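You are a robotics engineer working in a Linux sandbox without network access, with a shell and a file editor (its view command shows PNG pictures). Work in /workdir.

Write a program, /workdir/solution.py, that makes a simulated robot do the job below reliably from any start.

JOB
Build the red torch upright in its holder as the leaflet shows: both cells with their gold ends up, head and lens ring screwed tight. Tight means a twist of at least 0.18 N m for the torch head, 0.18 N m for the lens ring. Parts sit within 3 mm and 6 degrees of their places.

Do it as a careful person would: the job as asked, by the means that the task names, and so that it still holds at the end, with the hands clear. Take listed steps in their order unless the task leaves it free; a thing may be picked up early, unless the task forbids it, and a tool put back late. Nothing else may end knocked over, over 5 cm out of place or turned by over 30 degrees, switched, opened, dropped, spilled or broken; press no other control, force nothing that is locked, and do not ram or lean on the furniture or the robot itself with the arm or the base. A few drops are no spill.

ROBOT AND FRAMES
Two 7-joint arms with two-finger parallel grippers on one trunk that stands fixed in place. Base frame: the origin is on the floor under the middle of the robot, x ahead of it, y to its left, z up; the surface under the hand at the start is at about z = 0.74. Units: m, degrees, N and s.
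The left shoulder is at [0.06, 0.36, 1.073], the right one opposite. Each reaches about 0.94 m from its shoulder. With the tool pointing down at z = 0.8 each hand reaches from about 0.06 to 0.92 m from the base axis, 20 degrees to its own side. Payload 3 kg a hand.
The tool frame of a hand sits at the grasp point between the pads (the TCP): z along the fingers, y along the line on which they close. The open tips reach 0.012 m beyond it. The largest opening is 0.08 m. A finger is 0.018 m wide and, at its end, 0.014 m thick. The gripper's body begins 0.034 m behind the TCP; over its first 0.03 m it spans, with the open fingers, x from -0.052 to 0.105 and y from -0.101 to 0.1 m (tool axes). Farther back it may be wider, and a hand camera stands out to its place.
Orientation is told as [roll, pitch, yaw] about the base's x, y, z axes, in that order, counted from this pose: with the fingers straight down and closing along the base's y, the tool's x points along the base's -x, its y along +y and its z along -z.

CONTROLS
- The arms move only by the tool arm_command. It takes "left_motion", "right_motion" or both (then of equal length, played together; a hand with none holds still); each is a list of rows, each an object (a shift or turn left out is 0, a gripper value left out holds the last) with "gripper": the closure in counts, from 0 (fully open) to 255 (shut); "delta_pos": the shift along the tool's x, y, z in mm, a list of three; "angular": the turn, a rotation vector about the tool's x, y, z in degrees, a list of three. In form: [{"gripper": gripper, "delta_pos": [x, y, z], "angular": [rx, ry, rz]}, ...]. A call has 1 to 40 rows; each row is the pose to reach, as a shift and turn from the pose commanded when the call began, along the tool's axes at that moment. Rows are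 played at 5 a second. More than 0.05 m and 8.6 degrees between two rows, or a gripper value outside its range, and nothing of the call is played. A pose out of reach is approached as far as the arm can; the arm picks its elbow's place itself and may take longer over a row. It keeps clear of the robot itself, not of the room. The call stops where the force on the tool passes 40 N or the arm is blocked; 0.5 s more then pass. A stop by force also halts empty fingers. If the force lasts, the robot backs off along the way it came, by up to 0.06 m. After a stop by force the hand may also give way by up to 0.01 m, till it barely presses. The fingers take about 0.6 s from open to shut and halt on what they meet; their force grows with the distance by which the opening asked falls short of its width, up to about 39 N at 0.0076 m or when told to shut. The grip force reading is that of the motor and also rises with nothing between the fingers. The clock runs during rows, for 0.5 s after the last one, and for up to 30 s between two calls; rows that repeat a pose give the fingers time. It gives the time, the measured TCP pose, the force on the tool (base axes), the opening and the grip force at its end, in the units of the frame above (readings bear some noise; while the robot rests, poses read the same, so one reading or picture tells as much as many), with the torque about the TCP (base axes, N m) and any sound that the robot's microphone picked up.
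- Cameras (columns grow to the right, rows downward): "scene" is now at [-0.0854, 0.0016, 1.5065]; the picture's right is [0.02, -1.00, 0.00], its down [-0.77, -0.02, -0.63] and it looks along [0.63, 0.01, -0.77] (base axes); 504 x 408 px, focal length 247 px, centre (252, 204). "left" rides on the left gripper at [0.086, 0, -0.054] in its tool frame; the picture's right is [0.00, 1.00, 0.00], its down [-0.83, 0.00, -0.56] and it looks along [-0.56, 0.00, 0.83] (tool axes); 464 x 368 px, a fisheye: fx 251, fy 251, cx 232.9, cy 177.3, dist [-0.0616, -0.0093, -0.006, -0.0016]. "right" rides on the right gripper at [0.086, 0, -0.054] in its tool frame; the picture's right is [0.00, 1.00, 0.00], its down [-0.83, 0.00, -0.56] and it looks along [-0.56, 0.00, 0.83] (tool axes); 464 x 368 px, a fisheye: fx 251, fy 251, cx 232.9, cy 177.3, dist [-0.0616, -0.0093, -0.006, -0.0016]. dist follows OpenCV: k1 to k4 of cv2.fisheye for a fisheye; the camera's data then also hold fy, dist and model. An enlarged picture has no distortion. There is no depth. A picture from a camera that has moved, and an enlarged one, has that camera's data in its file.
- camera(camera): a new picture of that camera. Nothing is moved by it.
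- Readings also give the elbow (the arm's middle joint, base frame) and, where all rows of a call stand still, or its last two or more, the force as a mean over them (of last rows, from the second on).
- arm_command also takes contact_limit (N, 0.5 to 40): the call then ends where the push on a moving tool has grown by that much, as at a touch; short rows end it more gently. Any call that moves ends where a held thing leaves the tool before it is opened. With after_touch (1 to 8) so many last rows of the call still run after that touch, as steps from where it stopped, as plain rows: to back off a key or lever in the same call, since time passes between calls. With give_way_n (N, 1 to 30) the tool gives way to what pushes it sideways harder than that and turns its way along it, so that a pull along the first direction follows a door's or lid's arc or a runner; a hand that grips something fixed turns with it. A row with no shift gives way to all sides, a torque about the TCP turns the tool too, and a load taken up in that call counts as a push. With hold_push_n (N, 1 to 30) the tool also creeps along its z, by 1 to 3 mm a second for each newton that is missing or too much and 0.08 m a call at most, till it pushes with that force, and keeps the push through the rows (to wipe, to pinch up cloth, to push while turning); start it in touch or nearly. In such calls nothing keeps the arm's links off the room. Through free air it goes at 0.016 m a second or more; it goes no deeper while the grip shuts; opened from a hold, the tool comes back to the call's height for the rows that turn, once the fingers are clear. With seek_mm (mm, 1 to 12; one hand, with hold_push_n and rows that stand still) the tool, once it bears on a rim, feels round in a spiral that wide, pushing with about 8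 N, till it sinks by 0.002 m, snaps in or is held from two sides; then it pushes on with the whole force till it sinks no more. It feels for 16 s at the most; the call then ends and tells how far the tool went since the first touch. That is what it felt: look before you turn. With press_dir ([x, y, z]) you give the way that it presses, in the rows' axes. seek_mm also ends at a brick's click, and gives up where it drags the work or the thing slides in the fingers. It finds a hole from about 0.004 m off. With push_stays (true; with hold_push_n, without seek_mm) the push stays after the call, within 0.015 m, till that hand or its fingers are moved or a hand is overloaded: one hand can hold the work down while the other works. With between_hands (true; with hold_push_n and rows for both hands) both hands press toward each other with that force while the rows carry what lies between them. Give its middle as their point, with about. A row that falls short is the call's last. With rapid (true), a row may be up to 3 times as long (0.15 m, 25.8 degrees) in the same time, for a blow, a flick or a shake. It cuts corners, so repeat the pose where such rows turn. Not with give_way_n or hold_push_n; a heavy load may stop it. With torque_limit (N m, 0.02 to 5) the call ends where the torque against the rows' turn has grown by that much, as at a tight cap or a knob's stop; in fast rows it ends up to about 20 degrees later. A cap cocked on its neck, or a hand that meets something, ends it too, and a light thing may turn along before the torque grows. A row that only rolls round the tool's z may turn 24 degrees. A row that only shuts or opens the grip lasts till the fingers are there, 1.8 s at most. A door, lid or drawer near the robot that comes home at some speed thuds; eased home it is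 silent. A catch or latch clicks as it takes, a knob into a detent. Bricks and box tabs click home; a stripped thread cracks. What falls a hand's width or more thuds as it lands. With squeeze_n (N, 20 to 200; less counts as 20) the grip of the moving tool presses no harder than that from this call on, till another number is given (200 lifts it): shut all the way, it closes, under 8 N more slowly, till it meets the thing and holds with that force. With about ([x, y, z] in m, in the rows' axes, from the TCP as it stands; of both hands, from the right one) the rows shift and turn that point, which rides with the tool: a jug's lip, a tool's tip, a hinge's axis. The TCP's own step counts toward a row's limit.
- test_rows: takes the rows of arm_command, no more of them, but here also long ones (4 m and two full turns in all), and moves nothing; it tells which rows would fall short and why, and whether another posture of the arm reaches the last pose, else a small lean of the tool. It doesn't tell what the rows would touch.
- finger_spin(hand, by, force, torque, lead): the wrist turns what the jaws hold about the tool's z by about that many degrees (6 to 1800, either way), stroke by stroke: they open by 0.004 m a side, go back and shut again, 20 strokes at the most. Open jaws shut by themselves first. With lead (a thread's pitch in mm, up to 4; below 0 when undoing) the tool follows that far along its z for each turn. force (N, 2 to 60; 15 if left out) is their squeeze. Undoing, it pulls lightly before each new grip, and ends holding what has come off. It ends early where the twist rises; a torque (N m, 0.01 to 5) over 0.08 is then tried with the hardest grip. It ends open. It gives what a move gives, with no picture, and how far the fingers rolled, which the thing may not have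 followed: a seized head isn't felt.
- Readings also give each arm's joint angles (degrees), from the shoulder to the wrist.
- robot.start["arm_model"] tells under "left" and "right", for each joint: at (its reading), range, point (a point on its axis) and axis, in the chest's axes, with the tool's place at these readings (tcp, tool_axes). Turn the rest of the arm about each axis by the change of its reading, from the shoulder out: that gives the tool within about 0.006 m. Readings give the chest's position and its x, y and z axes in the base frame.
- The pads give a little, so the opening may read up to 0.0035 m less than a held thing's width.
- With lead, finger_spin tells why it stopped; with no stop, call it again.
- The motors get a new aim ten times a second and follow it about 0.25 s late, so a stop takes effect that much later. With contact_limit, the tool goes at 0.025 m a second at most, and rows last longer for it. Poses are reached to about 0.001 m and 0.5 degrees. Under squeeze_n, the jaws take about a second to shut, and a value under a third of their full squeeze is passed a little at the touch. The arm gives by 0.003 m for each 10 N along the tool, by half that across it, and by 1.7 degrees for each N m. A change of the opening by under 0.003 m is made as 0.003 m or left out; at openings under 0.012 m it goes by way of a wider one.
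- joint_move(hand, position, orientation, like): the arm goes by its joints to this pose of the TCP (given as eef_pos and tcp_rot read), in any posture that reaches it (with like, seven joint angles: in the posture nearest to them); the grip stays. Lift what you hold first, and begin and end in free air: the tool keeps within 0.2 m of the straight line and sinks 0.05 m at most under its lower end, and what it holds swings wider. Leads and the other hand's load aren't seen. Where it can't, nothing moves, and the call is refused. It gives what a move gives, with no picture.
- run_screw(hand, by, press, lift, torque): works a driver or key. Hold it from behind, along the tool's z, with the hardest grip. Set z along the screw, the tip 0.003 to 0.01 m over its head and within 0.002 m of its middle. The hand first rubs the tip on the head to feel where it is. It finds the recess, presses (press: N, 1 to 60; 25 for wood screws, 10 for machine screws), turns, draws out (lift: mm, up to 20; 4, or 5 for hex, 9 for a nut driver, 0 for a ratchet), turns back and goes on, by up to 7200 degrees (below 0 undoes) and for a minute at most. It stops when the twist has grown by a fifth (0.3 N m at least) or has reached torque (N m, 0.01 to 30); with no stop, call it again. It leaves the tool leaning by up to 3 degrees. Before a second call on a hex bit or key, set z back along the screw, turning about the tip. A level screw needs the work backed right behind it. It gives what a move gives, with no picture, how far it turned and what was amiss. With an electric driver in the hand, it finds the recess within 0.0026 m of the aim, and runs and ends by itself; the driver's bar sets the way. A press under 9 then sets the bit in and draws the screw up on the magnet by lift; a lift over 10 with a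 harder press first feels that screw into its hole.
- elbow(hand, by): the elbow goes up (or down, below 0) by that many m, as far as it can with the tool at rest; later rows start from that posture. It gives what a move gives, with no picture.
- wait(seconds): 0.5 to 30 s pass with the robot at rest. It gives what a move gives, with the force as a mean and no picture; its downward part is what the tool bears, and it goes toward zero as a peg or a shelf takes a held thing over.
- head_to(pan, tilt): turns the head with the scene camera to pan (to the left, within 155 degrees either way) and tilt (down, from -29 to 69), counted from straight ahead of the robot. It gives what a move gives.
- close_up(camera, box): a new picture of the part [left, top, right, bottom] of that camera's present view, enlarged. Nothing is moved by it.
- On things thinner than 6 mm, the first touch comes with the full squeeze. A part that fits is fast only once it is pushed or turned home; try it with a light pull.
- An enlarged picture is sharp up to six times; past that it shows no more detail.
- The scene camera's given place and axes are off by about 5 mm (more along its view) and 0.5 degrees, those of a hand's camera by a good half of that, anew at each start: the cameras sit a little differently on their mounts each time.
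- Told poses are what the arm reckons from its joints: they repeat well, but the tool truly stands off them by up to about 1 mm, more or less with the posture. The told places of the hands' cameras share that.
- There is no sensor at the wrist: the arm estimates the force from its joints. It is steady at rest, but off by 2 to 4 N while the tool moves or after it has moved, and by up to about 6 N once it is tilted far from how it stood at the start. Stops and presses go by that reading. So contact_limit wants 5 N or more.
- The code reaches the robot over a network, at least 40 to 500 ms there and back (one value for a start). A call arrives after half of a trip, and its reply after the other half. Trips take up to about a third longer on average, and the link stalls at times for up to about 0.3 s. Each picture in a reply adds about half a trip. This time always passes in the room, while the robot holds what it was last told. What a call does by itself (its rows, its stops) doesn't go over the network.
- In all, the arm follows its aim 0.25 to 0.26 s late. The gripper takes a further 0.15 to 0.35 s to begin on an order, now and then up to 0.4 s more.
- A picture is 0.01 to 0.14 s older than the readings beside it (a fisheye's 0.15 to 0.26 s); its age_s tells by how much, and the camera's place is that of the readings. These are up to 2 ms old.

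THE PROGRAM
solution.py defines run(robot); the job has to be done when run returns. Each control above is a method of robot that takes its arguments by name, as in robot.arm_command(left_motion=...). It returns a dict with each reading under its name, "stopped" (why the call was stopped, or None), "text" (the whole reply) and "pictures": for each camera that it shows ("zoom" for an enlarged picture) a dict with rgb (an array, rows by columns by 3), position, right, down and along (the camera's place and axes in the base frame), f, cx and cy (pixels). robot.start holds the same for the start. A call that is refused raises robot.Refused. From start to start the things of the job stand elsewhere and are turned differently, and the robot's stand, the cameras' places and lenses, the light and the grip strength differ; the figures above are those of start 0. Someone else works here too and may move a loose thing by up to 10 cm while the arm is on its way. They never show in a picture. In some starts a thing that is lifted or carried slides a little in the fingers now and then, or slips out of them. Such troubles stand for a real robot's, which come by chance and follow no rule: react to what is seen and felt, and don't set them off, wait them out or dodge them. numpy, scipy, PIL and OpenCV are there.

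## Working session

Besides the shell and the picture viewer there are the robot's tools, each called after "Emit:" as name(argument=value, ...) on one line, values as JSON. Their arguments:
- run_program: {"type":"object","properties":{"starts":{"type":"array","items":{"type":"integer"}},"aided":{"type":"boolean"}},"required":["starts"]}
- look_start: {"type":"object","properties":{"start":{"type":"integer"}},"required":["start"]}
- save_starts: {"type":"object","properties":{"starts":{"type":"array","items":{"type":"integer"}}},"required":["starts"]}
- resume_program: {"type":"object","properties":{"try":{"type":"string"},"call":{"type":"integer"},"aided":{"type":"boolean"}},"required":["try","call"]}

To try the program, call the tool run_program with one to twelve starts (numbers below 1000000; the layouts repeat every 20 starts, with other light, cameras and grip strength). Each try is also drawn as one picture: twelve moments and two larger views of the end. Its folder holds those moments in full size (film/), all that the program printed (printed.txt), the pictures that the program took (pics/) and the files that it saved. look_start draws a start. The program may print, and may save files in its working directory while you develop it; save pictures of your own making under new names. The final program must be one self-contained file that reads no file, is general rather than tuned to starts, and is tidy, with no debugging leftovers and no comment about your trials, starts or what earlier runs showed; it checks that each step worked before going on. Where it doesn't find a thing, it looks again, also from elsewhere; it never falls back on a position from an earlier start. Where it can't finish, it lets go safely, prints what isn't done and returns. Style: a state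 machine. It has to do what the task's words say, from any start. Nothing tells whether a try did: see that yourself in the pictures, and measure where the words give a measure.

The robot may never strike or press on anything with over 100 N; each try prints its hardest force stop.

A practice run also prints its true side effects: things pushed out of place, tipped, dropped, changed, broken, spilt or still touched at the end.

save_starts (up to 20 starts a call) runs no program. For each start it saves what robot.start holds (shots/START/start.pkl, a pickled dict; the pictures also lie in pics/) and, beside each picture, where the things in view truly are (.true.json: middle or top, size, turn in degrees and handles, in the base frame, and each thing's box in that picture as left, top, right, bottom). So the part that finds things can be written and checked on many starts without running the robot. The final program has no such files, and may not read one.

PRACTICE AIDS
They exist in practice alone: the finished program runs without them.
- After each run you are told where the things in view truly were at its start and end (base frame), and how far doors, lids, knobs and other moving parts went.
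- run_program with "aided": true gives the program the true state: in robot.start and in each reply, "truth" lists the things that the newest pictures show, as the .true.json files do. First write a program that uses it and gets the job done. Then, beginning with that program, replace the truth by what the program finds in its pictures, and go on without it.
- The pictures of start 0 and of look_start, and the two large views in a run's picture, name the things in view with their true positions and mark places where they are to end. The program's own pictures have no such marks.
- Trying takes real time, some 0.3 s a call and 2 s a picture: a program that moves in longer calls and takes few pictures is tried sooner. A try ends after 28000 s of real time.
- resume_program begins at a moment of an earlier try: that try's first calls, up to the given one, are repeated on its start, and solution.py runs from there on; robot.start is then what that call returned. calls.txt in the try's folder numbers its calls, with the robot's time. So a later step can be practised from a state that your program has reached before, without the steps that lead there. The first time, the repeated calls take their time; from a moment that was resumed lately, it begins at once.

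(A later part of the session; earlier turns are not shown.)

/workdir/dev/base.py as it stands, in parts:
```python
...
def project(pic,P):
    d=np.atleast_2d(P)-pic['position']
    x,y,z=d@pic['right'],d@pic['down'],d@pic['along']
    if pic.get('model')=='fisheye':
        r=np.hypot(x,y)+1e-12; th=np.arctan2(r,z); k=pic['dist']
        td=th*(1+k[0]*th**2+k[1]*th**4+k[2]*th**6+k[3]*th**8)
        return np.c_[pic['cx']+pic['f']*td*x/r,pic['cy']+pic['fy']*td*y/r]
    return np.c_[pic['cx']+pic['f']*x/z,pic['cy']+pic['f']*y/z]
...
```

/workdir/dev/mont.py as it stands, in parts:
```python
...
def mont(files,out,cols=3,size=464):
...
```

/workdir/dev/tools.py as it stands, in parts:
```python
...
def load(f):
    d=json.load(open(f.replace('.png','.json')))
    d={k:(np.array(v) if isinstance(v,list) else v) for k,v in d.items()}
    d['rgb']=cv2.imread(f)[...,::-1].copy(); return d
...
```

```bash
cd /workdir && cat dev/vis0.py dev/cal0.py dev/tools.py dev/mont.py && cat solution.py | tail -60
```

```text
import numpy as np, cv2
from scipy.spatial.transform import Rotation as Rot
LUM=np.array([1,1,1.])/3
def rv(w): return cv2.Rodrigues(np.asarray(w,float))[0]
class Shot:
    def __init__(s,pic):
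        s.img=cv2.GaussianBlur(pic['rgb'].astype(np.float32),(0,0),0.8)
        s.C0=np.array(pic['position']); A=np.c_[pic['right'],pic['down'],pic['along']]
        u,_,vt=np.linalg.svd(A); s.A0=u@vt
        s.f=pic['f']; s.c=np.array([pic['cx'],pic['cy']])-0.5
        s.mount(np.zeros(6))
    def mount(s,m):
        s.C=s.C0+s.A0@m[:3]; s.A=s.A0@rv(m[3:])
    def project(s,P):
        d=(P-s.C)@s.A
        return s.c+s.f*d[...,:2]/d[...,2:]
    def sample(s,uv):
        uv=uv.astype(np.float32)
        return cv2.remap(s.img,uv[...,0],uv[...,1],cv2.INTER_LINEAR,borderMode=cv2.BORDER_REPLICATE)
def normals(shot,P,T,O):
    uv=shot.project(P); t=shot.project(P+1e-4*T)-uv; o=shot.project(P+1e-4*O)-uv
    n=np.c_[t[:,1],-t[:,0]]; n/=np.linalg.norm(n,axis=1)[:,None]+1e-12
    return uv,n*np.where((n*o).sum(1)<0,-1,1)[:,None]
def find_edges(shot,P,T,O,W,reach,least=2.0):
    uv,n=normals(shot,P,T,O)
    s=np.arange(-reach-1.5,reach+1.51,0.5)
    v=np.einsum('nsc,nc->ns',shot.sample(uv[:,None]+s[None,:,None]*n[:,None]),W)
    g=(v[:,:-4]-v[:,4:])/2; s=s[2:-2]
    peak=(g[:,1:-1]>=g[:,:-2])&(g[:,1:-1]>g[:,2:])
    sc=np.where(peak,g[:,1:-1],0)*np.exp(-0.5*(s[1:-1]/reach)**2)
    k=sc.argmax(1)+1; i=np.arange(len(P))
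    a,b,c=g[i,k-1],g[i,k],g[i,k+1]
    d=s[k]+0.5*np.clip(0.5*(a-c)/np.minimum(a-2*b+c,-1e-6),-1,1)
    h,w=shot.img.shape[:2]
    ok=(sc.max(1)>least)&(uv[:,0]>3)&(uv[:,0]<w-4)&(uv[:,1]>3)&(uv[:,1]<h-4)
    return uv+d[:,None]*n,n,ok
def solve(res,x,scale,prior=None,steps=3):
    x=np.array(x,float)
    for _ in range(steps):
        r=res(x); J=np.array([(res(x+1e-6*e)-r)/1e-6 for e in np.eye(len(x))]).T
        w=1/(1+(r/scale)**2)**2
        H=J.T@(J*w[:,None]); g=J.T@(w*r)
        if prior is not None:
            H+=np.diag(1/prior[1]**2); g+=(x-prior[0])/prior[1]**2
        x-=np.linalg.solve(H+1e-9*np.eye(len(x)),g)
    return x,H
def seg(a,b,out,n,w=LUM):
    a,b=np.array(a,float),np.array(b,float); t=np.linspace(.12,.88,n)[:,None]
    return np.c_[a+t*(b-a),np.tile((b-a)/np.linalg.norm(b-a),(n,1)),np.tile(out,(n,1)),np.tile(w,(n,1))]
def circle(r,z,sign,n,w=LUM,c=(0,0)):
    a=np.arange(n)*2*np.pi/n; u=np.c_[np.cos(a),np.sin(a),0*a]
    return np.c_[r*u+[c[0],c[1],z],u[:,[1,0,2]]*[-1,1,0],sign*u,np.tile(w,(n,1))]
def place(E,R,p):
    return E[:,:3]@R.T+p,E[:,3:6]@R.T,E[:,6:9]@R.T,E[:,9:12]
def holder_edges(g=(0.0179,0.030,0.0262,0.032,0.01155,0.057,0.004,0.004)):
    ai,zi,ao,zo,hw,by,br,bz=g
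    wall=np.r_[seg([ao,-hw,zo],[ao,hw,zo],[1,0,0],14),seg([ai,-ai*.577,zi],[ai,ai*.577,zi],[-1,0,0],12),
               seg([.0215,hw,zo],[ao,hw,zo],[0,1,0],3),seg([.0215,-hw,zo],[ao,-hw,zo],[0,-1,0],3)]
    out=[np.hstack(place(wall,rv([0,0,k*np.pi/3]),0)) for k in range(6)]
    return np.vstack(out+[circle(br,bz,1,20,c=(0,s*by)) for s in (1,-1)])
def draw(shot,P,ok=None,s=2,col=(0,255,0)):
    im=cv2.resize(np.clip(shot.img,0,255).astype(np.uint8)[...,::-1],None,fx=s,fy=s,interpolation=cv2.INTER_CUBIC)
    for i,q in enumerate(shot.project(P)):
        cv2.circle(im,tuple(int(v) for v in np.clip((q+.5)*s*4,-1e5,1e5)),3,col if ok is None or ok[i] else (255,0,255),-1,cv2.LINE_AA,2)
    return im
import sys; sys.path.insert(0,'/workdir/dev')
from tools import *
from vis0 import *
from mont import mont
np.set_printoptions(precision=4,suppress=True,linewidth=200)
L=pickle.load(open('runs/005_start8/log.pkl','rb'))
G0=np.array((0.0179,0.030,0.0262,0.032,0.01155,0.057,0.004,0.004))
def init(shot,E,p0):
    g=np.arange(-.008,.0081,.0007); best=(-1,0)
    P,T,O,W=place(E,np.eye(3),p0); uv,n=normals(shot,P,T,O)
    D=np.array([[x,y,0] for x in g for y in g])
    UV=shot.project(P[None]+D[:,None])
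    v=((shot.sample(UV-2*n)-shot.sample(UV+2*n))*W).sum(-1)
    return p0+D[np.clip(v,-20,30).mean(1).argmax()]
for hand in ('right','left'):
  for hyp in ('cam','tcp'):
    Z=[z for z in L if z['hand']==hand]
    if hyp=='tcp':
        Z=[dict(z,position=z['p']+z['R']@np.array([.086,0,-.054])) for z in Z]
    S=[Shot(z) for z in Z]; E=holder_edges()
    obs=[]
    for s in S:
        x=np.r_[init(s,E,np.array([.6787,-.072,.74])),0,0,0]
        for reach in (6,4,3,2):
            q,n,ok=find_edges(s,*place(E,rv(x[3:]),x[:3]),reach)
            x,H=solve(lambda x:((s.project(place(E,rv(x[3:]),x[:3])[0])-q)*n).sum(1)[ok],x,reach/4)
        obs.append((q,n,ok))
        if hyp=='cam': print(x[:3],np.degrees(x[3:]),ok.mean())
    if hand=='right' and hyp=='cam': mont([draw(s,place(E,np.eye(3),x[:3])[0]) for s in S[-1:]],'view/a.png',1,900)
    def res(x,per=False):
        P=place(holder_edges(x[10:]),rv([0,0,x[3]]),x[:3])[0]; r=[]
        for s,(q,n,ok) in zip(S,obs):
            s.mount(x[4:10]); r.append(((s.project(P)-q)*n).sum(1)[ok])
        return r if per else np.concatenate(r)
    x=np.r_[.6787,-.072,.74,0,np.zeros(6),G0]
    for sc in (5,2,1): x,H=solve(res,x,sc,steps=4)
    print(hand,hyp,'H',x[:4],'mount',x[4:7]*1000,np.degrees(x[7:10]),'G',x[10:]*1000)
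    print('  med abs res',[round(float(np.median(abs(r))),2) for r in res(x,True)])
    E=holder_edges(x[10:])
    for s,(q,n,ok) in zip(S,obs):
        s.mount(x[4:10]); y,_=solve(lambda y:((s.project(place(E,rv([0,0,x[3]]),y)[0])-q)*n).sum(1)[ok],x[:3],.7)
        print('  ',np.round((y-x[:3])*1000,2),end='')
    print()
import json,cv2,pickle,numpy as np,sys
sys.path.insert(0,'/workdir/dev')
def load(f):
    d=json.load(open(f.replace('.png','.json')))
    d={k:(np.array(v) if isinstance(v,list) else v) for k,v in d.items()}
    d['rgb']=cv2.imread(f)[...,::-1].copy(); return d
def ray(p,uv):
    d=p['right']*(uv[0]-p['cx'])/p['f']+p['down']*(uv[1]-p['cy'])/p['f']+p['along']
    return d/np.linalg.norm(d)
def tri(obs):
    A=np.zeros((3,3));b=np.zeros(3)
    for p,uv in obs:
        d=ray(p,uv);M=np.eye(3)-np.outer(d,d);A+=M;b+=M@p['position']
    return np.linalg.solve(A,b)
def gridview(rgb,box,s):
    x0,y0,x1,y1=box
    im=cv2.resize(rgb[y0:y1,x0:x1,::-1],None,fx=s,fy=s,interpolation=cv2.INTER_CUBIC)
    for x in range((x0//20+1)*20,x1,20):
        X=int((x-x0+.5)*s); cv2.line(im,(X,0),(X,6),(0,255,255),1); cv2.putText(im,str(x),(X-10,18),0,0.35,(0,255,255),1)
    for y in range((y0//20+1)*20,y1,20):
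        Y=int((y-y0+.5)*s); cv2.line(im,(0,Y),(6,Y),(0,255,255),1); cv2.putText(im,str(y),(8,Y+4),0,0.35,(0,255,255),1)
    return im
import sys,cv2,numpy as np
def mont(files,out,cols=3,size=464):
    ims=[]
    for f in files:
        im=cv2.imread(f) if isinstance(f,str) else f
        s=size/max(im.shape[:2]); im=cv2.resize(im,None,fx=s,fy=s,interpolation=cv2.INTER_AREA if s<1 else cv2.INTER_CUBIC)
        c=np.zeros((size,size,3),np.uint8); c[:im.shape[0],:im.shape[1]]=im[:size,:size]
        if isinstance(f,str): cv2.putText(c,'/'.join(f.split('/')[-3::2]),(4,14),0,0.45,(0,255,255),1)
        ims.append(c)
    while len(ims)%cols: ims.append(np.zeros((size,size,3),np.uint8))
    cv2.imwrite(out,np.vstack([np.hstack(ims[i:i+cols]) for i in range(0,len(ims),cols)]))
if __name__=='__main__':
    mont(sys.argv[4:],sys.argv[1],int(sys.argv[2]),int(sys.argv[3]))
    def p(s): return np.array(s.r[s.hand+'_eef_pos'])
    @property
    def R(s): return rot(s.r[s.hand+'_tcp_rot'])
    @property
    def F(s): return np.array(s.r[s.hand+'_ft_force'])
    def say(s,tag=''):
        h=s.hand;r=s.r
        print(f"{r['time']:.1f} {tag} {h} p{r[h+'_eef_pos']} r{r[h+'_tcp_rot']} F{r[h+'_ft_force']} T{r[h+'_ft_torque']} gap {r[h+'_finger_gap']} gf {r[h+'_grasp_force']} ")
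        ex=[l for l in r['text'].split('\n') if not l.startswith(('left_','right_','chest','head pan','time:','left joints','right joints'))]
        if ex: print('      ',' | '.join(ex)[:330])
    def rows(s,rows,**kw):
        s.r=s.robot.arm_command(**{s.hand+'_motion':rows},**kw); return s.r
    def line(s,p=None,R=None,step=0.04,turn=8.0,grip=None,hold=0,**kw):
        p=s.p if p is None else np.array(p,float); R=s.R if R is None else R
        while True:
            d=s.R.T@(p-s.p); w=Rot.from_matrix(s.R.T@R).as_rotvec(degrees=True)
            n=max(1,int(np.ceil(max(np.linalg.norm(d)/step,np.linalg.norm(w)/turn))))
            m=min(n,40-hold)
            rows=[{'delta_pos':list(d*1000*i/n),'angular':list(w*i/n)} for i in range(1,m+1)]
            if grip is not None:
                for r in rows: r['gripper']=grip
            s.rows(rows+[rows[-1]]*hold,**kw)
            if m==n or s.r['stopped']: return s.r
    def grip(s,gap,**kw):
        return s.rows([{'gripper':int(round(255*(1-gap/0.08)))}],**kw)
    def cam(s):
        A=s.R@s.cR
        return dict(s.lens,position=s.p+s.R@s.cp,right=A[:,0],down=A[:,1],along=A[:,2])
    def zoom(s,P,rad,tag=''):
        pic=s.cam(); c=project(pic,P)[0]; h=pic['f']*rad/np.linalg.norm(np.array(P)-pic['position'])
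        r=s.robot.close_up(camera=s.hand,box=[int(max(0,c[0]-h)),int(max(0,c[1]-h)),int(min(464,c[0]+h)),int(min(368,c[1]+h))])
        z=dict(r['pictures']['zoom'],tag=tag,hand=s.hand,p=s.p,R=s.R,P=np.array(P),truth=r.get('truth'))
        LOG.append(z); return z
def dump(name='log.pkl'): pickle.dump(LOG,open(name,'wb'))
def truths(r):
    T={}
    for t in r['truth']:
        n=t['name']
        T[n+'2' if n in T else n]=t
    return T
def run(robot):
    L=Arm(robot,'left');A=Arm(robot,'right')
    T=truths(robot.start)
    print({k:v['centre'] for k,v in T.items()})
    for n,h,w,g in (('torch barrel',.136,.033,.122),('round cell',.05,.026,.048),('lamp insert',.02,.031,.021),('torch head',.051,.05,.041),('mirror cup',.036,.047,.036),('lens ring',.018,.056,.016)):
        P=np.array(T[n]['centre']);yaw=90 if n in('lens ring',) else 0
        L.line([0.45,0.38,1.15],rot([0,0,0]))
        A.line([P[0],P[1],1.06],rot([0,0,yaw]),grip=int(255*(1-min(.08,w+0.02)/.08)));A.line([P[0],P[1],0.74+g+.03]);A.line([P[0],P[1],0.74+g],step=.01)
        A.grip(0,squeeze_n=30);A.line([P[0],P[1],1.06])
        if A.r['stopped']: A.say(n);A.grip(.08);continue
        A.line([0.5,-0.12,1.02],rot([0,0,0]));A.line(R=rot([90,0,0]))
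        c=A.p+[0,g-h/2,0]
        R=rot([0,34.25,-90]);L.line([0.5,0.25,1.2],rot([0,0,-90]));L.line(c+[0,0,0.3 if h>.1 else .24]-R@CAM,R)
        z=L.zoom(c,0.08 if h>.1 else 0.036,n+' side');z['Ap']=A.p;z['AR']=A.R;z['g']=g
        L.line([0.5,0.25,1.2],rot([0,0,-90]))
        R=rot([0,-70,-90]);L.line(A.p+[0,g+.1,0.04],R);L.zoom(A.p+[0,g,0],0.036,n+' bottom');L.say(n)
        if n=='lens ring': A.say();print(A.r['left_joint angles'],A.r['right_joint angles'],A.r['left_elbow'],A.r['right_elbow'])
        L.line([0.45,0.38,1.15],rot([0,0,0]))
        A.line([0.5,-0.12,1.06],rot([0,0,0]));A.line([P[0],P[1],1.06],rot([0,0,yaw]));A.line([P[0],P[1],0.74+g+.02]);A.line([P[0],P[1],0.74+g-.003],step=.005,contact_limit=6);A.grip(w+.015);A.line([P[0],P[1],1.06])
    dump()
```

View /workdir/start0/pics/000_scene.png

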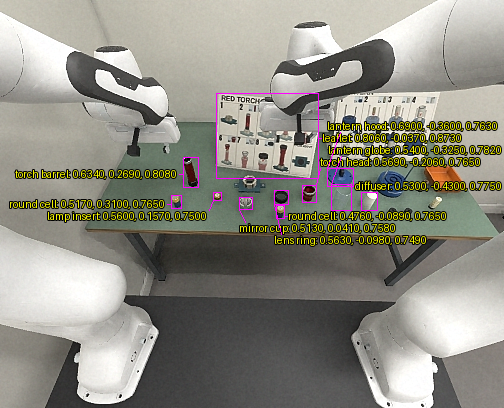

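```bash
cd /workdir && python3 dev/mont.py view/m1.png 3 464 shots/0/pics/000_left.png shots/0/pics/000_right.png shots/0/pics/000_scene.png shots/8/pics/000_left.png shots/8/pics/000_right.png shots/8/pics/000_scene.png shots/13/pics/000_left.png shots/13/pics/000_right.png shots/13/pics/000_scene.png; ls shots/0/pics; cat shots/0/pics/000_scene.true.json | head -c 1800; ls runs/*/
```

```text
000_left.json
000_left.png
000_left.true.json
000_right.json
000_right.png
000_right.true.json
000_scene.json
000_scene.png
000_scene.true.json
{"time_s": 0.0, "things": [{"name": "torch barrel", "centre": [0.634, 0.269, 0.808], "size": [0.04, 0.035, 0.136], "yaw": -122.0, "tilt": 0, "foot_top_z": [0.74, 0.876], "box": [183, 157, 198, 187]}, {"name": "round cell", "centre": [0.476, -0.089, 0.765], "size": [0.026, 0.026, 0.05], "yaw": -83.0, "tilt": 0, "foot_top_z": [0.74, 0.79], "box": [276, 205, 284, 218]}, {"name": "round cell", "centre": [0.517, 0.31, 0.765], "size": [0.026, 0.026, 0.05], "yaw": 32.0, "tilt": 0, "foot_top_z": [0.74, 0.79], "box": [171, 195, 181, 208]}, {"name": "lamp insert", "centre": [0.56, 0.157, 0.75], "size": [0.031, 0.031, 0.02], "yaw": 143.0, "tilt": 0, "foot_top_z": [0.74, 0.76], "box": [213, 192, 221, 200]}, {"name": "mirror cup", "centre": [0.513, 0.041, 0.758], "size": [0.047, 0.047, 0.036], "yaw": -2.0, "tilt": 0, "foot_top_z": [0.74, 0.776], "box": [239, 197, 252, 209]}, {"name": "torch head", "centre": [0.569, -0.206, 0.765], "size": [0.05, 0.05, 0.051], "yaw": -101.0, "tilt": 0, "foot_top_z": [0.74, 0.791], "box": [302, 185, 316, 202]}, {"name": "lens ring", "centre": [0.563, -0.098, 0.749], "size": [0.056, 0.056, 0.018], "yaw": -133.0, "tilt": 0, "foot_top_z": [0.74, 0.758], "box": [274, 190, 288, 204]}, {"name": "lantern globe", "centre": [0.54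, -0.325, 0.782], "size": [0.058, 0.058, 0.085], "yaw": -90.0, "tilt": 0, "foot_top_z": [0.74, 0.825], "box": [331, 184, 351, 210]}, {"name": "leaflet", "centre": [0.806, -0.037, 0.873], "size": [0.42, 0.193, 0.265], "yaw": -99.0, "tilt": 0, "foot_top_z": [0.74, 1.005], "box": [216, 93, 318, 178]}, {"name": "diffuser", "centre": [0.53, -0.43, 0.775], "size": [0.036, 0.036, 0.07], "yaw": -90.0, "tilt": 0, "foot_top_z": [0.74, 0.81], "box": [361, 192, 377, 210]}, {"name": "lantern hood", "centre": [0.69, -0.36, 0.763], "size": [0.108, 0.runs/002_start8/:
calls.txt
film
film.png
pics
printed.txt
solution.py

runs/003_start8/:
calls.txt
film
film.png
pics
printed.txt
solution.py

runs/004_start0/:
calls.txt
film
film.png
log.pkl
pics
printed.txt
solution.py

runs/005_start8/:
calls.txt
film
film.png
log.pkl
pics
printed.txt
solution.py

runs/006_start8/:
calls.txt
film
film.png
log.pkl
pics
printed.txt
solution.py

runs/007_start8/:
calls.txt
film
film.png
log.pkl
pics
printed.txt
solution.py

runs/008_start8/:
calls.txt
film
film.png
log.pkl
pics
printed.txt
solution.py

runs/009_start9/:
calls.txt
film
film.png
log.pkl
pics
printed.txt
solution.py
```

View /workdir/view/m1.png

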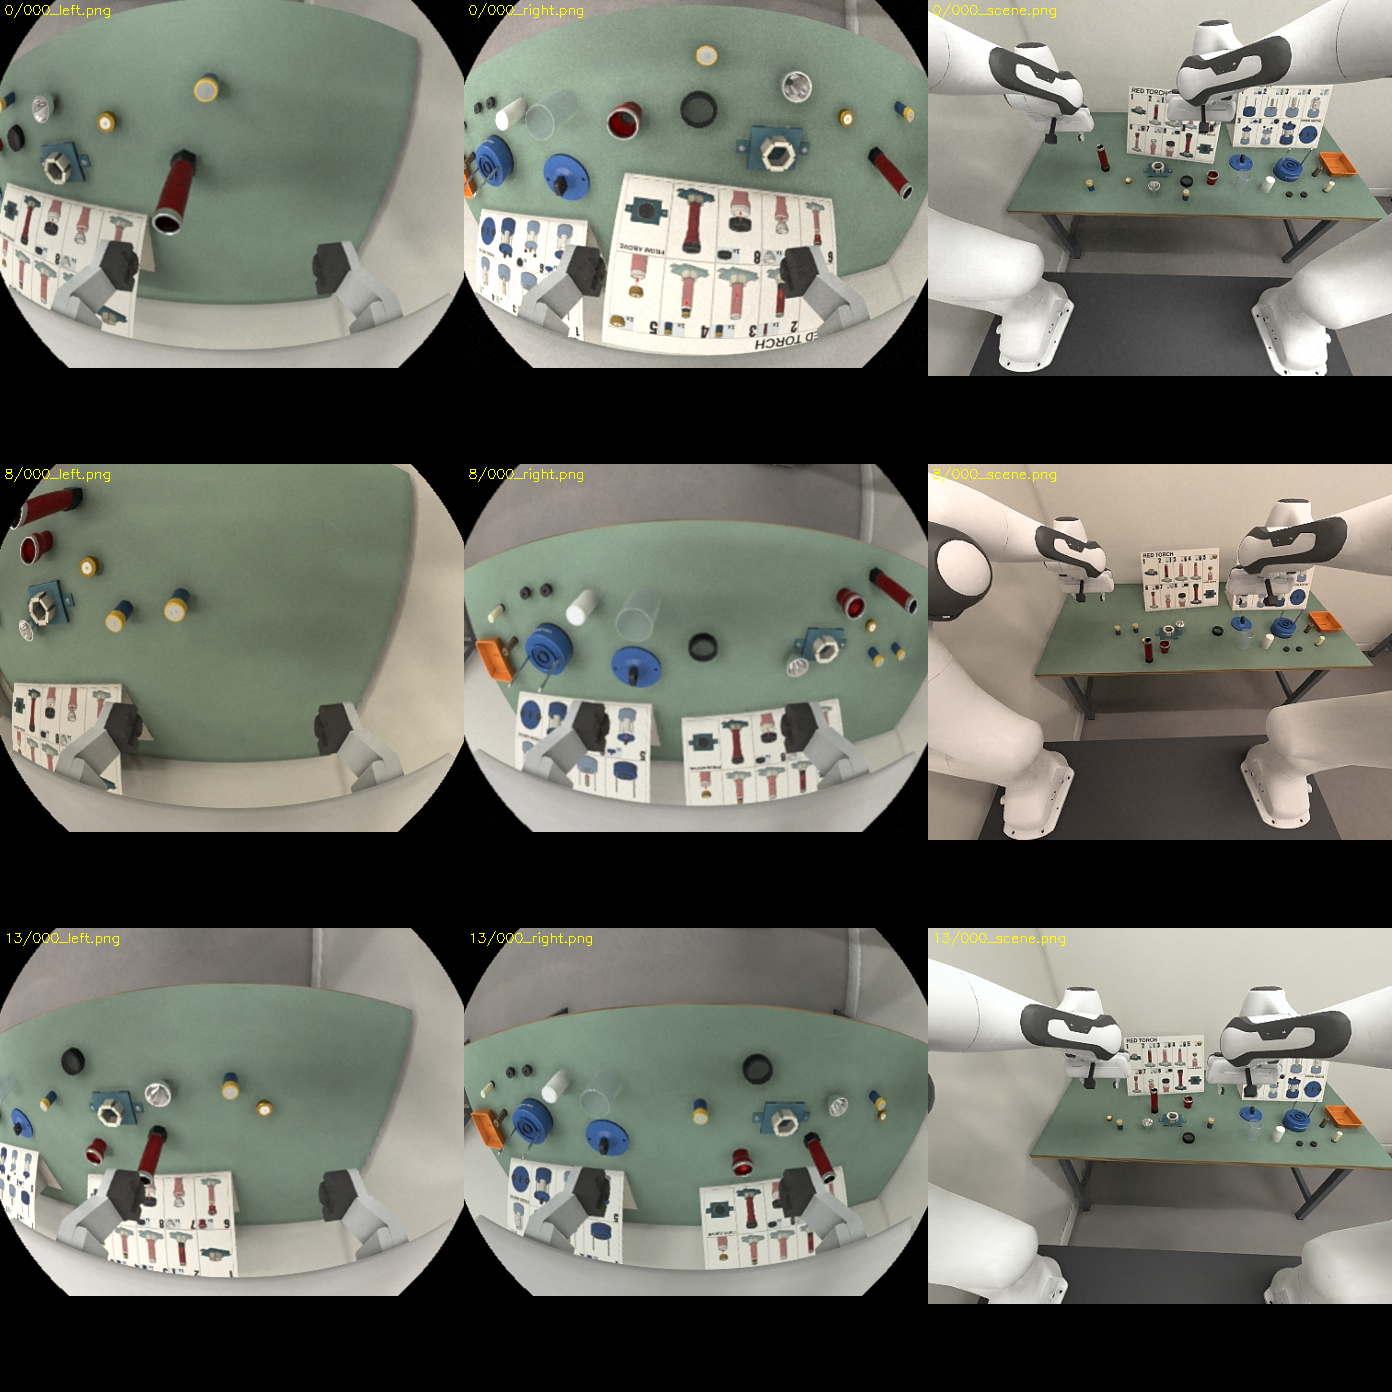

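```bash
cd /workdir && cat > dev/col0.py <<'E'
import sys; sys.path.insert(0,'/workdir/dev')
import pickle,json,numpy as np,cv2
from base import project
np.set_printoptions(precision=2,suppress=True,linewidth=200)
for s in range(20):
    st=pickle.load(open(f'shots/{s}/start.pkl','rb'))
    out=[]
    for cam in('left','right','scene'):
        p=st['pictures'][cam]
        g=np.array([[x,y,.74] for x in np.arange(.42,.75,.01) for y in np.arange(-.3,.35,.01)])
        uv=project(p,g).astype(int); h,w=p['rgb'].shape[:2]
        ok=(uv[:,0]>20)&(uv[:,0]<w-20)&(uv[:,1]>0)&(uv[:,1]<h)
        c=p['rgb'][uv[ok,1],uv[ok,0]].astype(float); m=np.median(c,0)
        out.append(f"{m} {m/m[1]}")
    T=json.load(open(f'shots/{s}/pics/000_scene.true.json'))['things']
    print(s,*out,[(t['centre'][:2],t['yaw'],t['size']) for t in T if t['name']=='leaflet'][:1])
print([(t['name'],t['size'],t['foot_top_z']) for t in T])
print(st['arm_model']['left'])
E
python3 dev/col0.py
```

```text
0 [115. 131. 114.] [0.88 1.   0.87] [125. 142. 123.] [0.88 1.   0.87] [102. 118. 102.] [0.86 1.   0.86] [([0.806, -0.037], -99.0, [0.42, 0.193, 0.265])]
1 [120. 143. 124.] [0.84 1.   0.87] [126. 144. 122.] [0.88 1.   0.85] [107. 117.  97.] [0.91 1.   0.83] [([0.9, 0.035], -102.0, [0.42, 0.193, 0.265])]
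2 [125. 142. 120.] [0.88 1.   0.85] [118. 138. 120.] [0.86 1.   0.87] [121. 132. 111.] [0.92 1.   0.84] [([0.801, 0.058], -105.0, [0.42, 0.193, 0.265])]
3 [125. 142. 122.] [0.88 1.   0.86] [112. 131. 113.] [0.85 1.   0.86] [105. 122. 106.] [0.86 1.   0.87] [([0.932, -0.034], -92.0, [0.42, 0.193, 0.265])]
4 [106. 122. 106.] [0.87 1.   0.87] [116. 129. 107.] [0.9  1.   0.83] [106. 119. 102.] [0.89 1.   0.86] [([0.874, -0.08], -91.0, [0.42, 0.193, 0.265])]
5 [118. 134. 116.] [0.88 1.   0.87] [ 94. 109.  91.] [0.86 1.   0.83] [106. 121. 102.] [0.88 1.   0.84] [([0.829, 0.019], -84.0, [0.42, 0.193, 0.265])]
6 [124. 140. 120.] [0.89 1.   0.86] [115. 130. 110.] [0.88 1.   0.85] [100. 113.  95.] [0.88 1.   0.84] []
7 [121. 136. 117.] [0.89 1.   0.86] [110. 123. 103.] [0.89 1.   0.84] [105. 119. 105.] [0.88 1.   0.88] []
8 [112.  122.5 101. ] [0.91 1.   0.82] [112. 128. 110.] [0.88 1.   0.86] [100. 107.  88.] [0.93 1.   0.82] []
9 [112. 128. 109.] [0.88 1.   0.85] [127. 147. 125.] [0.86 1.   0.85] [102. 115.  99.] [0.89 1.   0.86] [([0.842, -0.021], -89.0, [0.42, 0.193, 0.265])]
10 [108. 124. 105.] [0.87 1.   0.85] [111. 128. 113.] [0.87 1.   0.88] [118. 138. 119.] [0.86 1.   0.86] []
11 [113. 127. 111.] [0.89 1.   0.87] [115. 127. 107.] [0.91 1.   0.84] [102. 111.  92.] [0.92 1.   0.83] [([0.973, -0.033], -106.0, [0.42, 0.193, 0.265])]
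12 [107. 135. 122.] [0.79 1.   0.9 ] [112. 127. 108.] [0.88 1.   0.85] [102. 120. 104.] [0.85 1.   0.87] []
13 [123. 138. 122.] [0.89 1.   0.88] [104. 121. 105.] [0.86 1.   0.87] [101. 116.  99.] [0.87 1.   0.85] []
14 [117. 131. 114.] [0.89 1.   0.87] [142. 158. 134.] [0.9  1.   0.85] [106. 112.  96.] [0.95 1.   0.86] []
15 [100. 114.  99.] [0.88 1.   0.87] [101. 117. 103.] [0.86 1.   0.88] [ 95. 108.  93.] [0.88 1.   0.86] [([0.884, -0.083], -87.0, [0.42, 0.193, 0.265])]
16 [119. 136. 122.] [0.88 1.   0.9 ] [114. 140. 127.] [0.81 1.   0.91] [84. 99. 88.] [0.85 1.   0.89] []
17 [117. 133. 117.] [0.88 1.   0.88] [111. 125. 109.] [0.89 1.   0.87] [88. 96. 79.] [0.92 1.   0.82] []
18 [125. 144. 125.] [0.87 1.   0.87] [106. 117.  99.] [0.91 1.   0.85] [102. 110.  90.] [0.93 1.   0.82] []
19 [108. 123. 106.] [0.88 1.   0.86] [102. 120. 108.] [0.85 1.   0.9 ] [109. 124. 106.] [0.88 1.   0.85] [([0.883, -0.05], -101.0, [0.42, 0.193, 0.265])]
[('torch barrel', [0.04, 0.035, 0.136], [0.74, 0.876]), ('round cell', [0.026, 0.026, 0.05], [0.74, 0.79]), ('round cell', [0.026, 0.026, 0.05], [0.74, 0.79]), ('lamp insert', [0.031, 0.031, 0.02], [0.74, 0.76]), ('mirror cup', [0.047, 0.047, 0.036], [0.74, 0.776]), ('torch head', [0.05, 0.05, 0.051], [0.74, 0.791]), ('lens ring', [0.056, 0.056, 0.018], [0.74, 0.758]), ('lantern globe', [0.058, 0.058, 0.085], [0.74, 0.825]), ('lantern hood', [0.108, 0.108, 0.047], [0.74, 0.787]), ('diffuser', [0.036, 0.036, 0.07], [0.74, 0.81]), ('leaflet', [0.42, 0.193, 0.265], [0.74, 1.005])]
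{'at': [13.28, -6.22, 4.57, 135.37, 0.62, 50.87, 17.36], 'range': [[-164.0, 164.0], [-99.0, 99.0], [-164.0, 164.0], [6.0, 174.0], [-164.0, 164.0], [-33.0, 179.0], [-209.0, 119.0]], 'point': [[0.06, 0.36, 0.0], [0.06, 0.36, 0.0], [0.0267, 0.3679, 0.3141], [0.1047, 0.3427, 0.3231], [0.4382, 0.2371, 0.1445], [0.4382, 0.2371, 0.1445], [0.5221, 0.2108, 0.0374]], 'axis': [[0.0, 0.0, -1.0], [0.2297, 0.9733, 0.0], [0.1055, -0.0249, -0.9941], [0.306, 0.952, 0.0086], [-0.7398, 0.2321, 0.6315], [0.2995, 0.9541, 0.0002], [0.0006, -0.0004, 1.0]], 'slides': [False, False, False, False, False, False, False], 'tcp': [0.5221, 0.2108, -0.0626], 'tool_axes': [[-1.0, 0.0011, 0.0006], [0.0011, 1.0, 0.0004], [-0.0006, 0.0004, -1.0]]}
```

```bash
cd /workdir && cat > /tmp/a.py <<'E'
import sys; sys.path.insert(0,'/workdir/dev')
import pickle
from mont import mont
L=pickle.load(open('runs/009_start9/log.pkl','rb'))
print([z['tag'] for z in L])
mont([z['rgb'][...,::-1].copy() for z in L],'view/m1.png',4,330)
L=[]
for r in ('006','007','008'): L+=pickle.load(open(f'runs/{r}_start8/log.pkl','rb'))
L=[z for z in L if z['tag']]
print([z['tag'] for z in L])
mont([z['rgb'][...,::-1].copy() for z in L],'view/m2.png',7,240)
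E
python3 /tmp/a.py
```

```text
['torch barrel side', 'torch barrel bottom', 'round cell side', 'round cell bottom', 'lamp insert side', 'lamp insert bottom', 'torch head side', 'torch head bottom', 'mirror cup side', 'mirror cup bottom', 'lens ring side', 'lens ring bottom']
['torch barrel table', 'torch barrel hand', 'torch barrel above', 'torch barrel in', 'torch barrel done', 'round cell table', 'round cell hand', 'round cell above', 'round cell in', 'round cell done', 'round cell2 table', 'round cell2 hand', 'round cell2 above', 'round cell2 in', 'round cell2 done', 'lamp insert table', 'lamp insert hand', 'lamp insert above', 'lamp insert in', 'lamp insert done', 'torch head table', 'torch head hand', 'torch head above', 'torch head in', 'lamp insert table', 'lamp insert hand', 'lamp insert table', 'lamp insert hand', 'lamp insert above', 'lamp insert in', 'lamp insert done', 'torch head table', 'torch head hand', 'torch head above', 'torch head in', 'head done', 'hand side', 'hand back', 'mirror cup table', 'mirror cup hand', 'mirror cup side', 'mirror cup above', 'mirror cup in', 'mirror cup done', 'lens ring table', 'lens ring hand', 'lens ring side', 'lens ring above', 'lens ring in', 'ring done']
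```

View /workdir/view/m1.png

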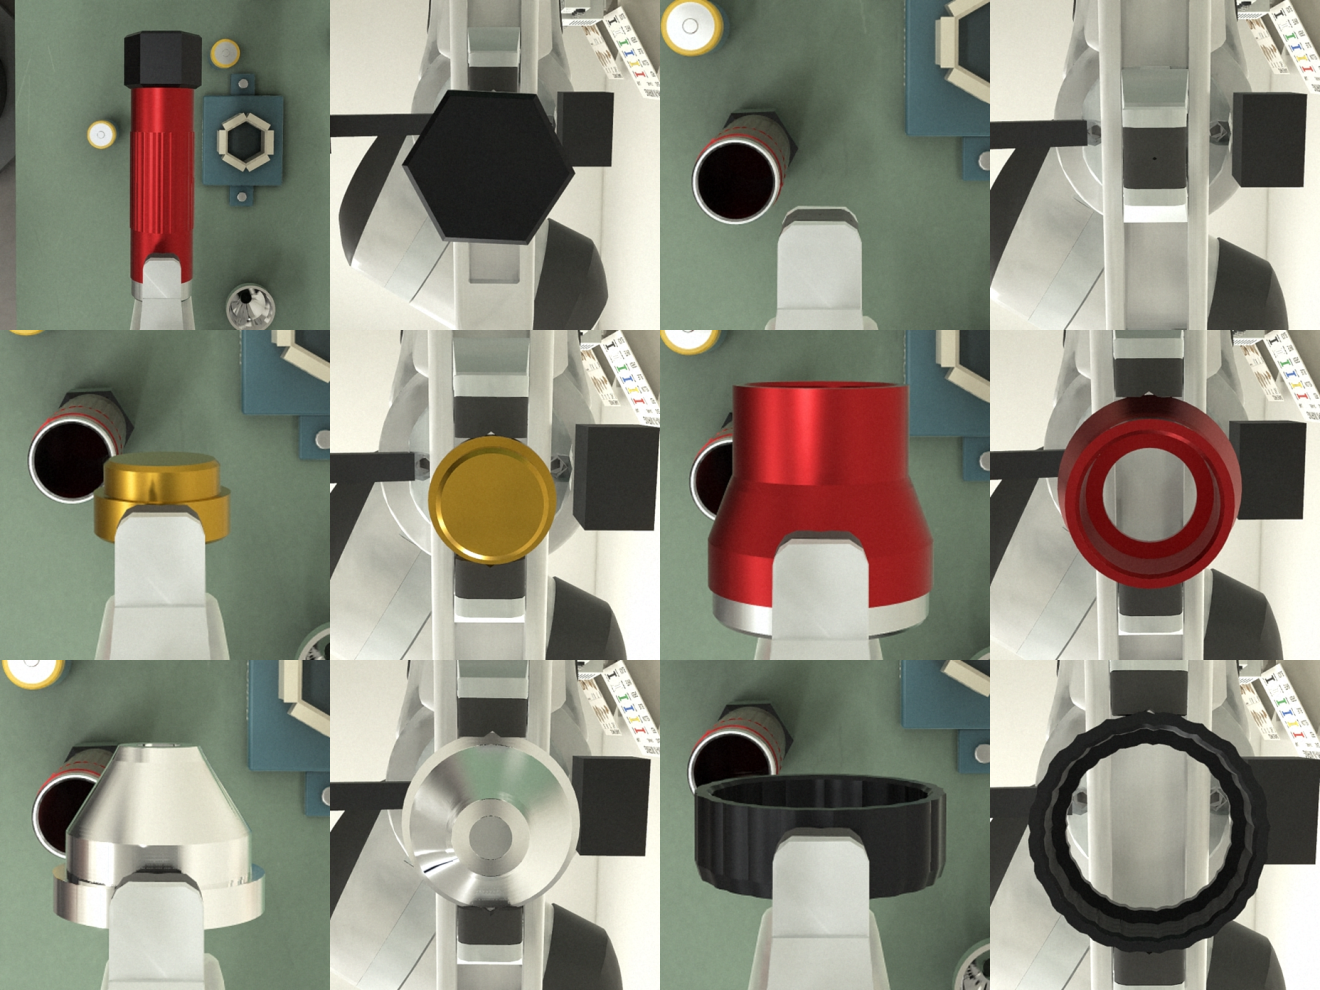

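View /workdir/view/m2.png

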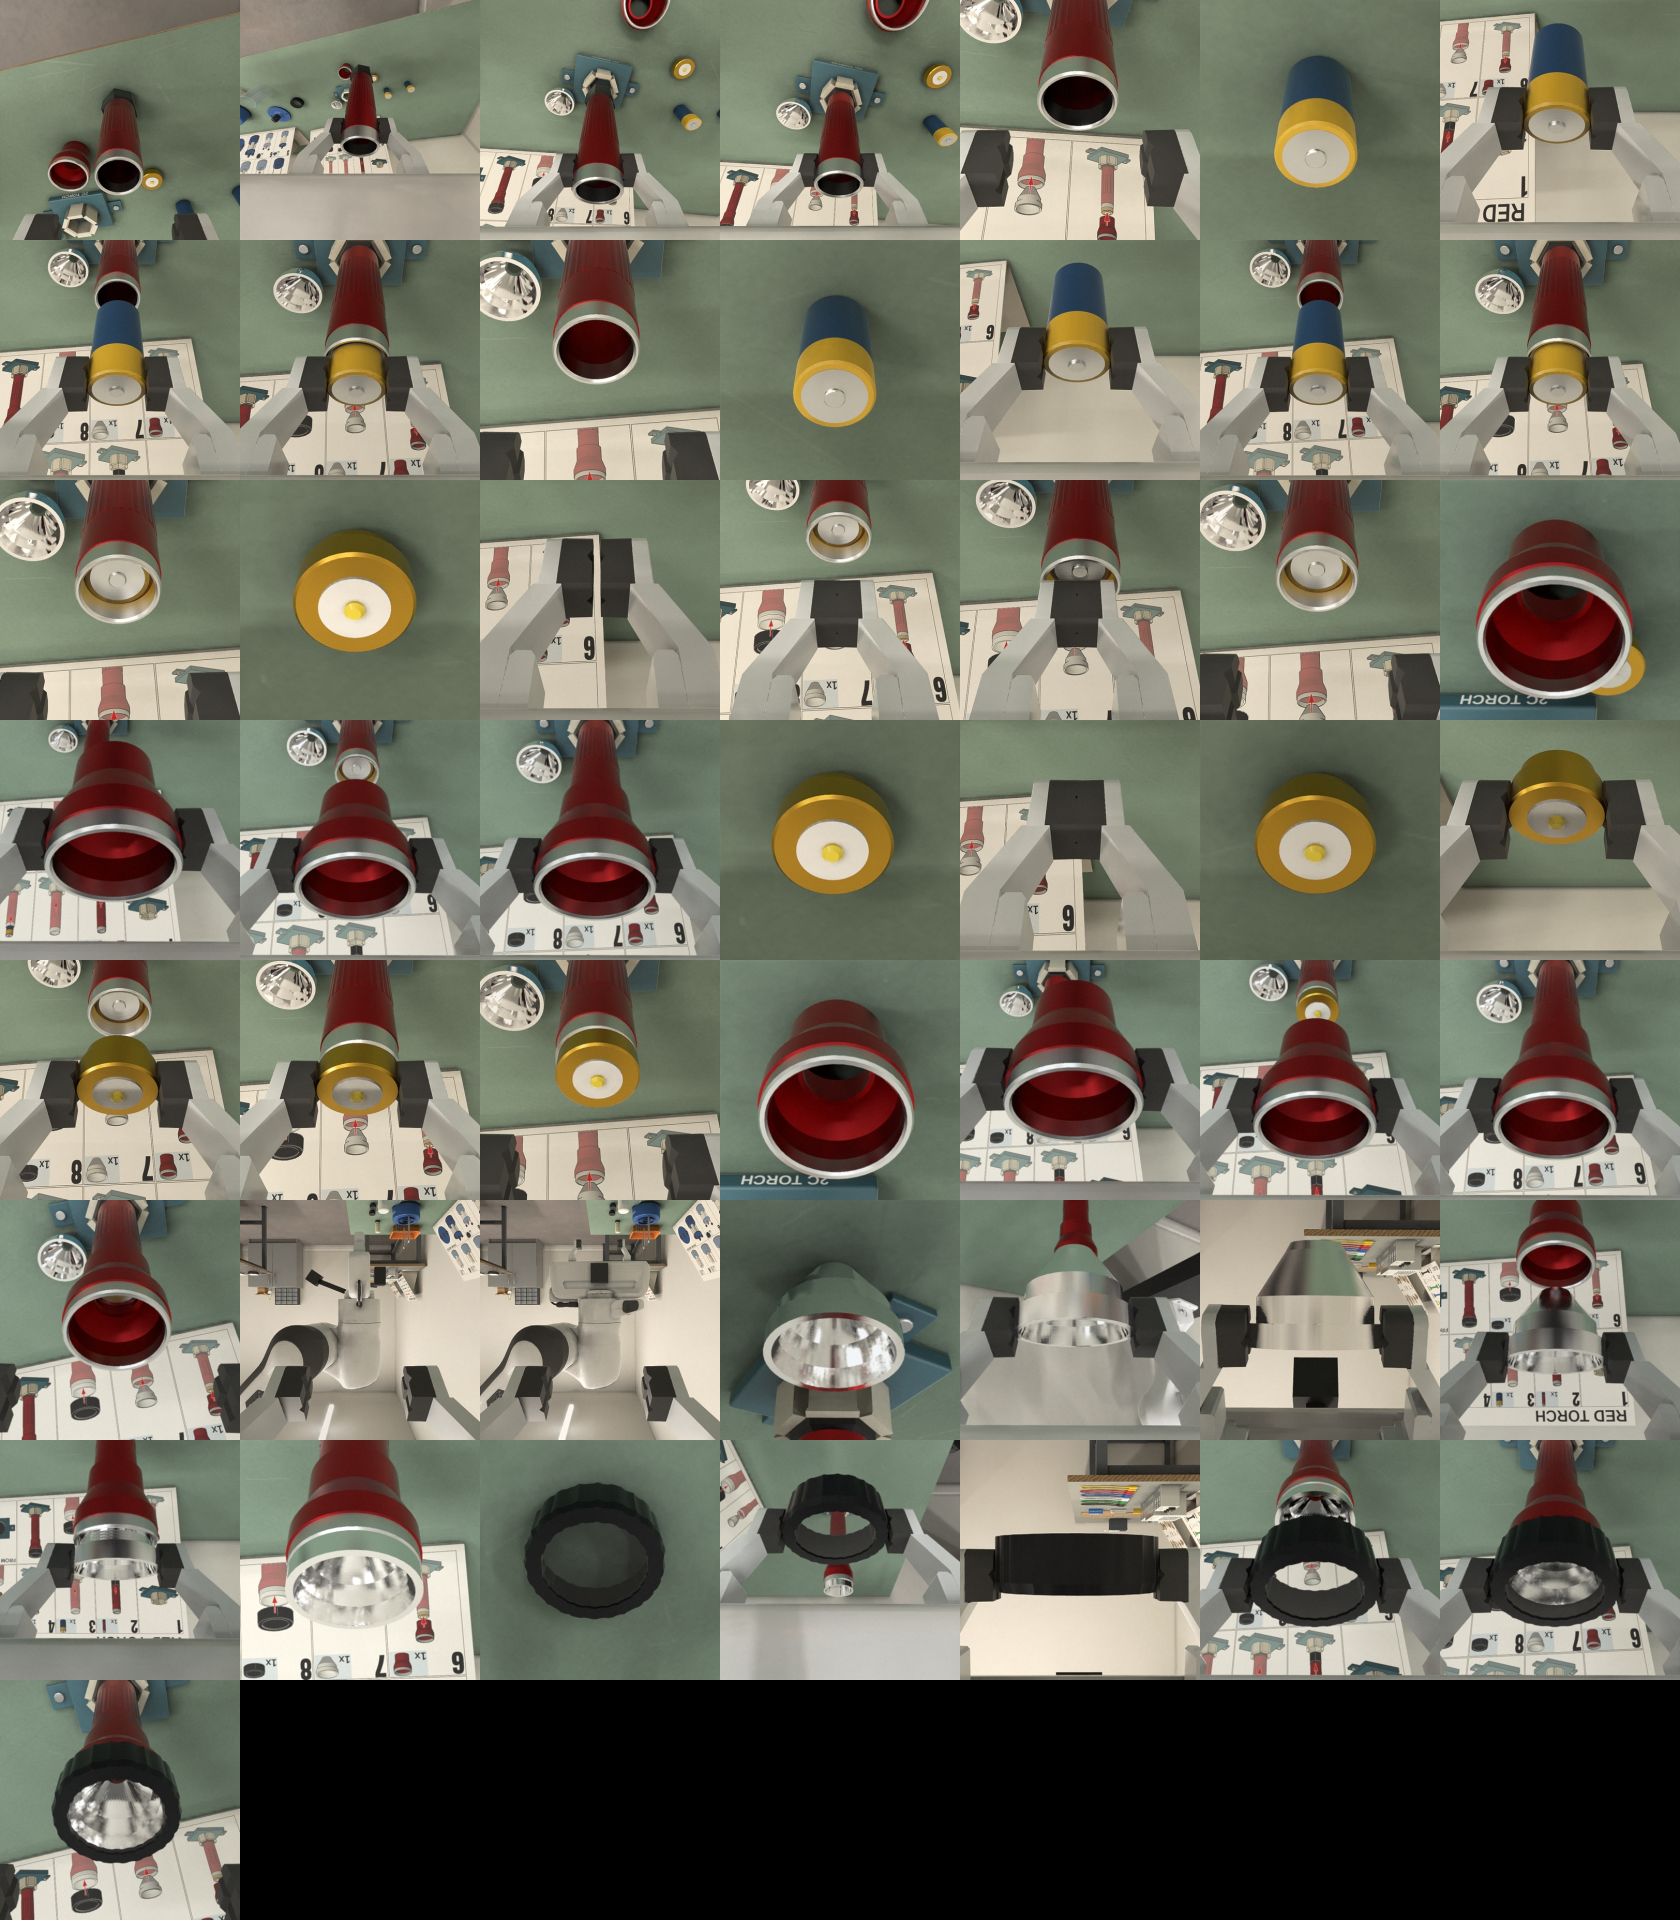

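```bash
cd /workdir && cut -c1-400 runs/009_start9/printed.txt | tail -20; sed -n 20,36p runs/009_start9/calls.txt | cut -c1-260; cat > /tmp/a.py <<'E'
import pickle
L=pickle.load(open('runs/009_start9/log.pkl','rb'))
for z in L[:5]: print(z['tag'],[(t['name'],t['centre'],t['tilt']) for t in z['truth'] or [] if 'cell' in t['name']])
E
python3 /tmp/a.py
```

```text
{'torch barrel': [0.469, -0.119, 0.808], 'round cell': [0.443, -0.063, 0.765], 'round cell2': [0.558, 0.013, 0.765], 'lamp insert': [0.682, 0.033, 0.75], 'mirror cup': [0.586, -0.232, 0.758], 'torch head': [0.6, 0.097, 0.765], 'lens ring': [0.56, -0.319, 0.749], 'lantern globe': [0.49, -0.425, 0.782], 'diffuser': [0.48, -0.53, 0.775], 'lantern hood': [0.64, -0.46, 0.763], 'leaflet': [0.842, -0.021
28.4 torch barrel left p[0.5028, 0.1025, 1.0605] r[0.3, -70.0, -90.3] F[3.0, -0.2, 2.5] T[0.23, 0.08, -0.04] gap 0.0799 gf 0.1 
71.7 round cell left p[0.5019, 0.0285, 1.0597] r[1.1, -69.9, -90.7] F[2.4, -0.4, 1.9] T[0.16, -0.02, 0.02] gap 0.0799 gf 0.1 
       stops so far: 2, the hardest at 61 N
119.4 lamp insert left p[0.5008, 0.001, 1.0598] r[-0.2, -70.0, -89.7] F[2.8, 0.3, 1.8] T[0.0, -0.04, 0.05] gap 0.0799 gf 0.1 
       stops so far: 3, the hardest at 61 N
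165.6 torch head left p[0.5013, 0.0231, 1.0588] r[0.0, -69.9, -89.8] F[1.7, -0.5, 1.9] T[0.11, -0.01, 0.13] gap 0.0799 gf 0.1 
       stops so far: 3, the hardest at 61 N
215.7 mirror cup left p[0.5008, 0.0166, 1.0601] r[-1.1, -69.9, -88.7] F[2.1, -0.3, 2.7] T[0.11, -0.12, 0.06] gap 0.0799 gf 0.0 
       stops so far: 3, the hardest at 61 N
266.9 lens ring left p[0.5006, -0.004, 1.0604] r[-0.1, -69.7, -89.8] F[0.6, 0.4, 2.1] T[0.07, -0.06, 0.2] gap 0.0799 gf 0.1 
       stops so far: 3, the hardest at 61 N
253.5  right p[0.5003, -0.1199, 1.02] r[90.3, -0.1, -0.3] F[-0.9, 1.6, 3.5] T[-0.61, 0.01, -0.67] gap 0.0551 gf 30.9 
       stops so far: 3, the hardest at 61 N
[-29.4, -32.8, 22.0, 136.4, 12.0, 75.0, -14.2] [-0.7, 7.2, 5.6, 140.9, 94.1, 86.9, -58.3] [-0.018, 0.2811, 1.3799] [0.1812, -0.3529, 1.376]
20 41.9 s arm_command
21 43.7 s arm_command
22 44.7 s arm_command
23 45.9 s arm_command
24 48.3 s arm_command
25 49.7 s arm_command
26 52.1 s arm_command
27 54.1 s arm_command
28 55.6 s arm_command
29 58.8 s arm_command
30 62.0 s arm_command
31 65.3 s arm_command
32 65.7 s close_up
33 69.1 s arm_command
34 71.7 s arm_command
35 72.1 s close_up
36 75.9 s arm_command
torch barrel side [('round cell', [0.443, -0.063, 0.765], 0), ('round cell', [0.558, 0.013, 0.765], 0)]
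torch barrel bottom [('round cell', [0.443, -0.063, 0.765], 0), ('round cell', [0.558, 0.013, 0.765], 0)]
round cell side [('round cell', [0.443, -0.063, 0.765], 0), ('round cell', [0.558, 0.013, 0.765], 0)]
round cell bottom [('round cell', [0.443, -0.063, 0.765], 0), ('round cell', [0.558, 0.013, 0.765], 0)]
lamp insert side [('round cell', [0.443, -0.063, 0.765], 0), ('round cell', [0.558, 0.013, 0.765], 0)]
```

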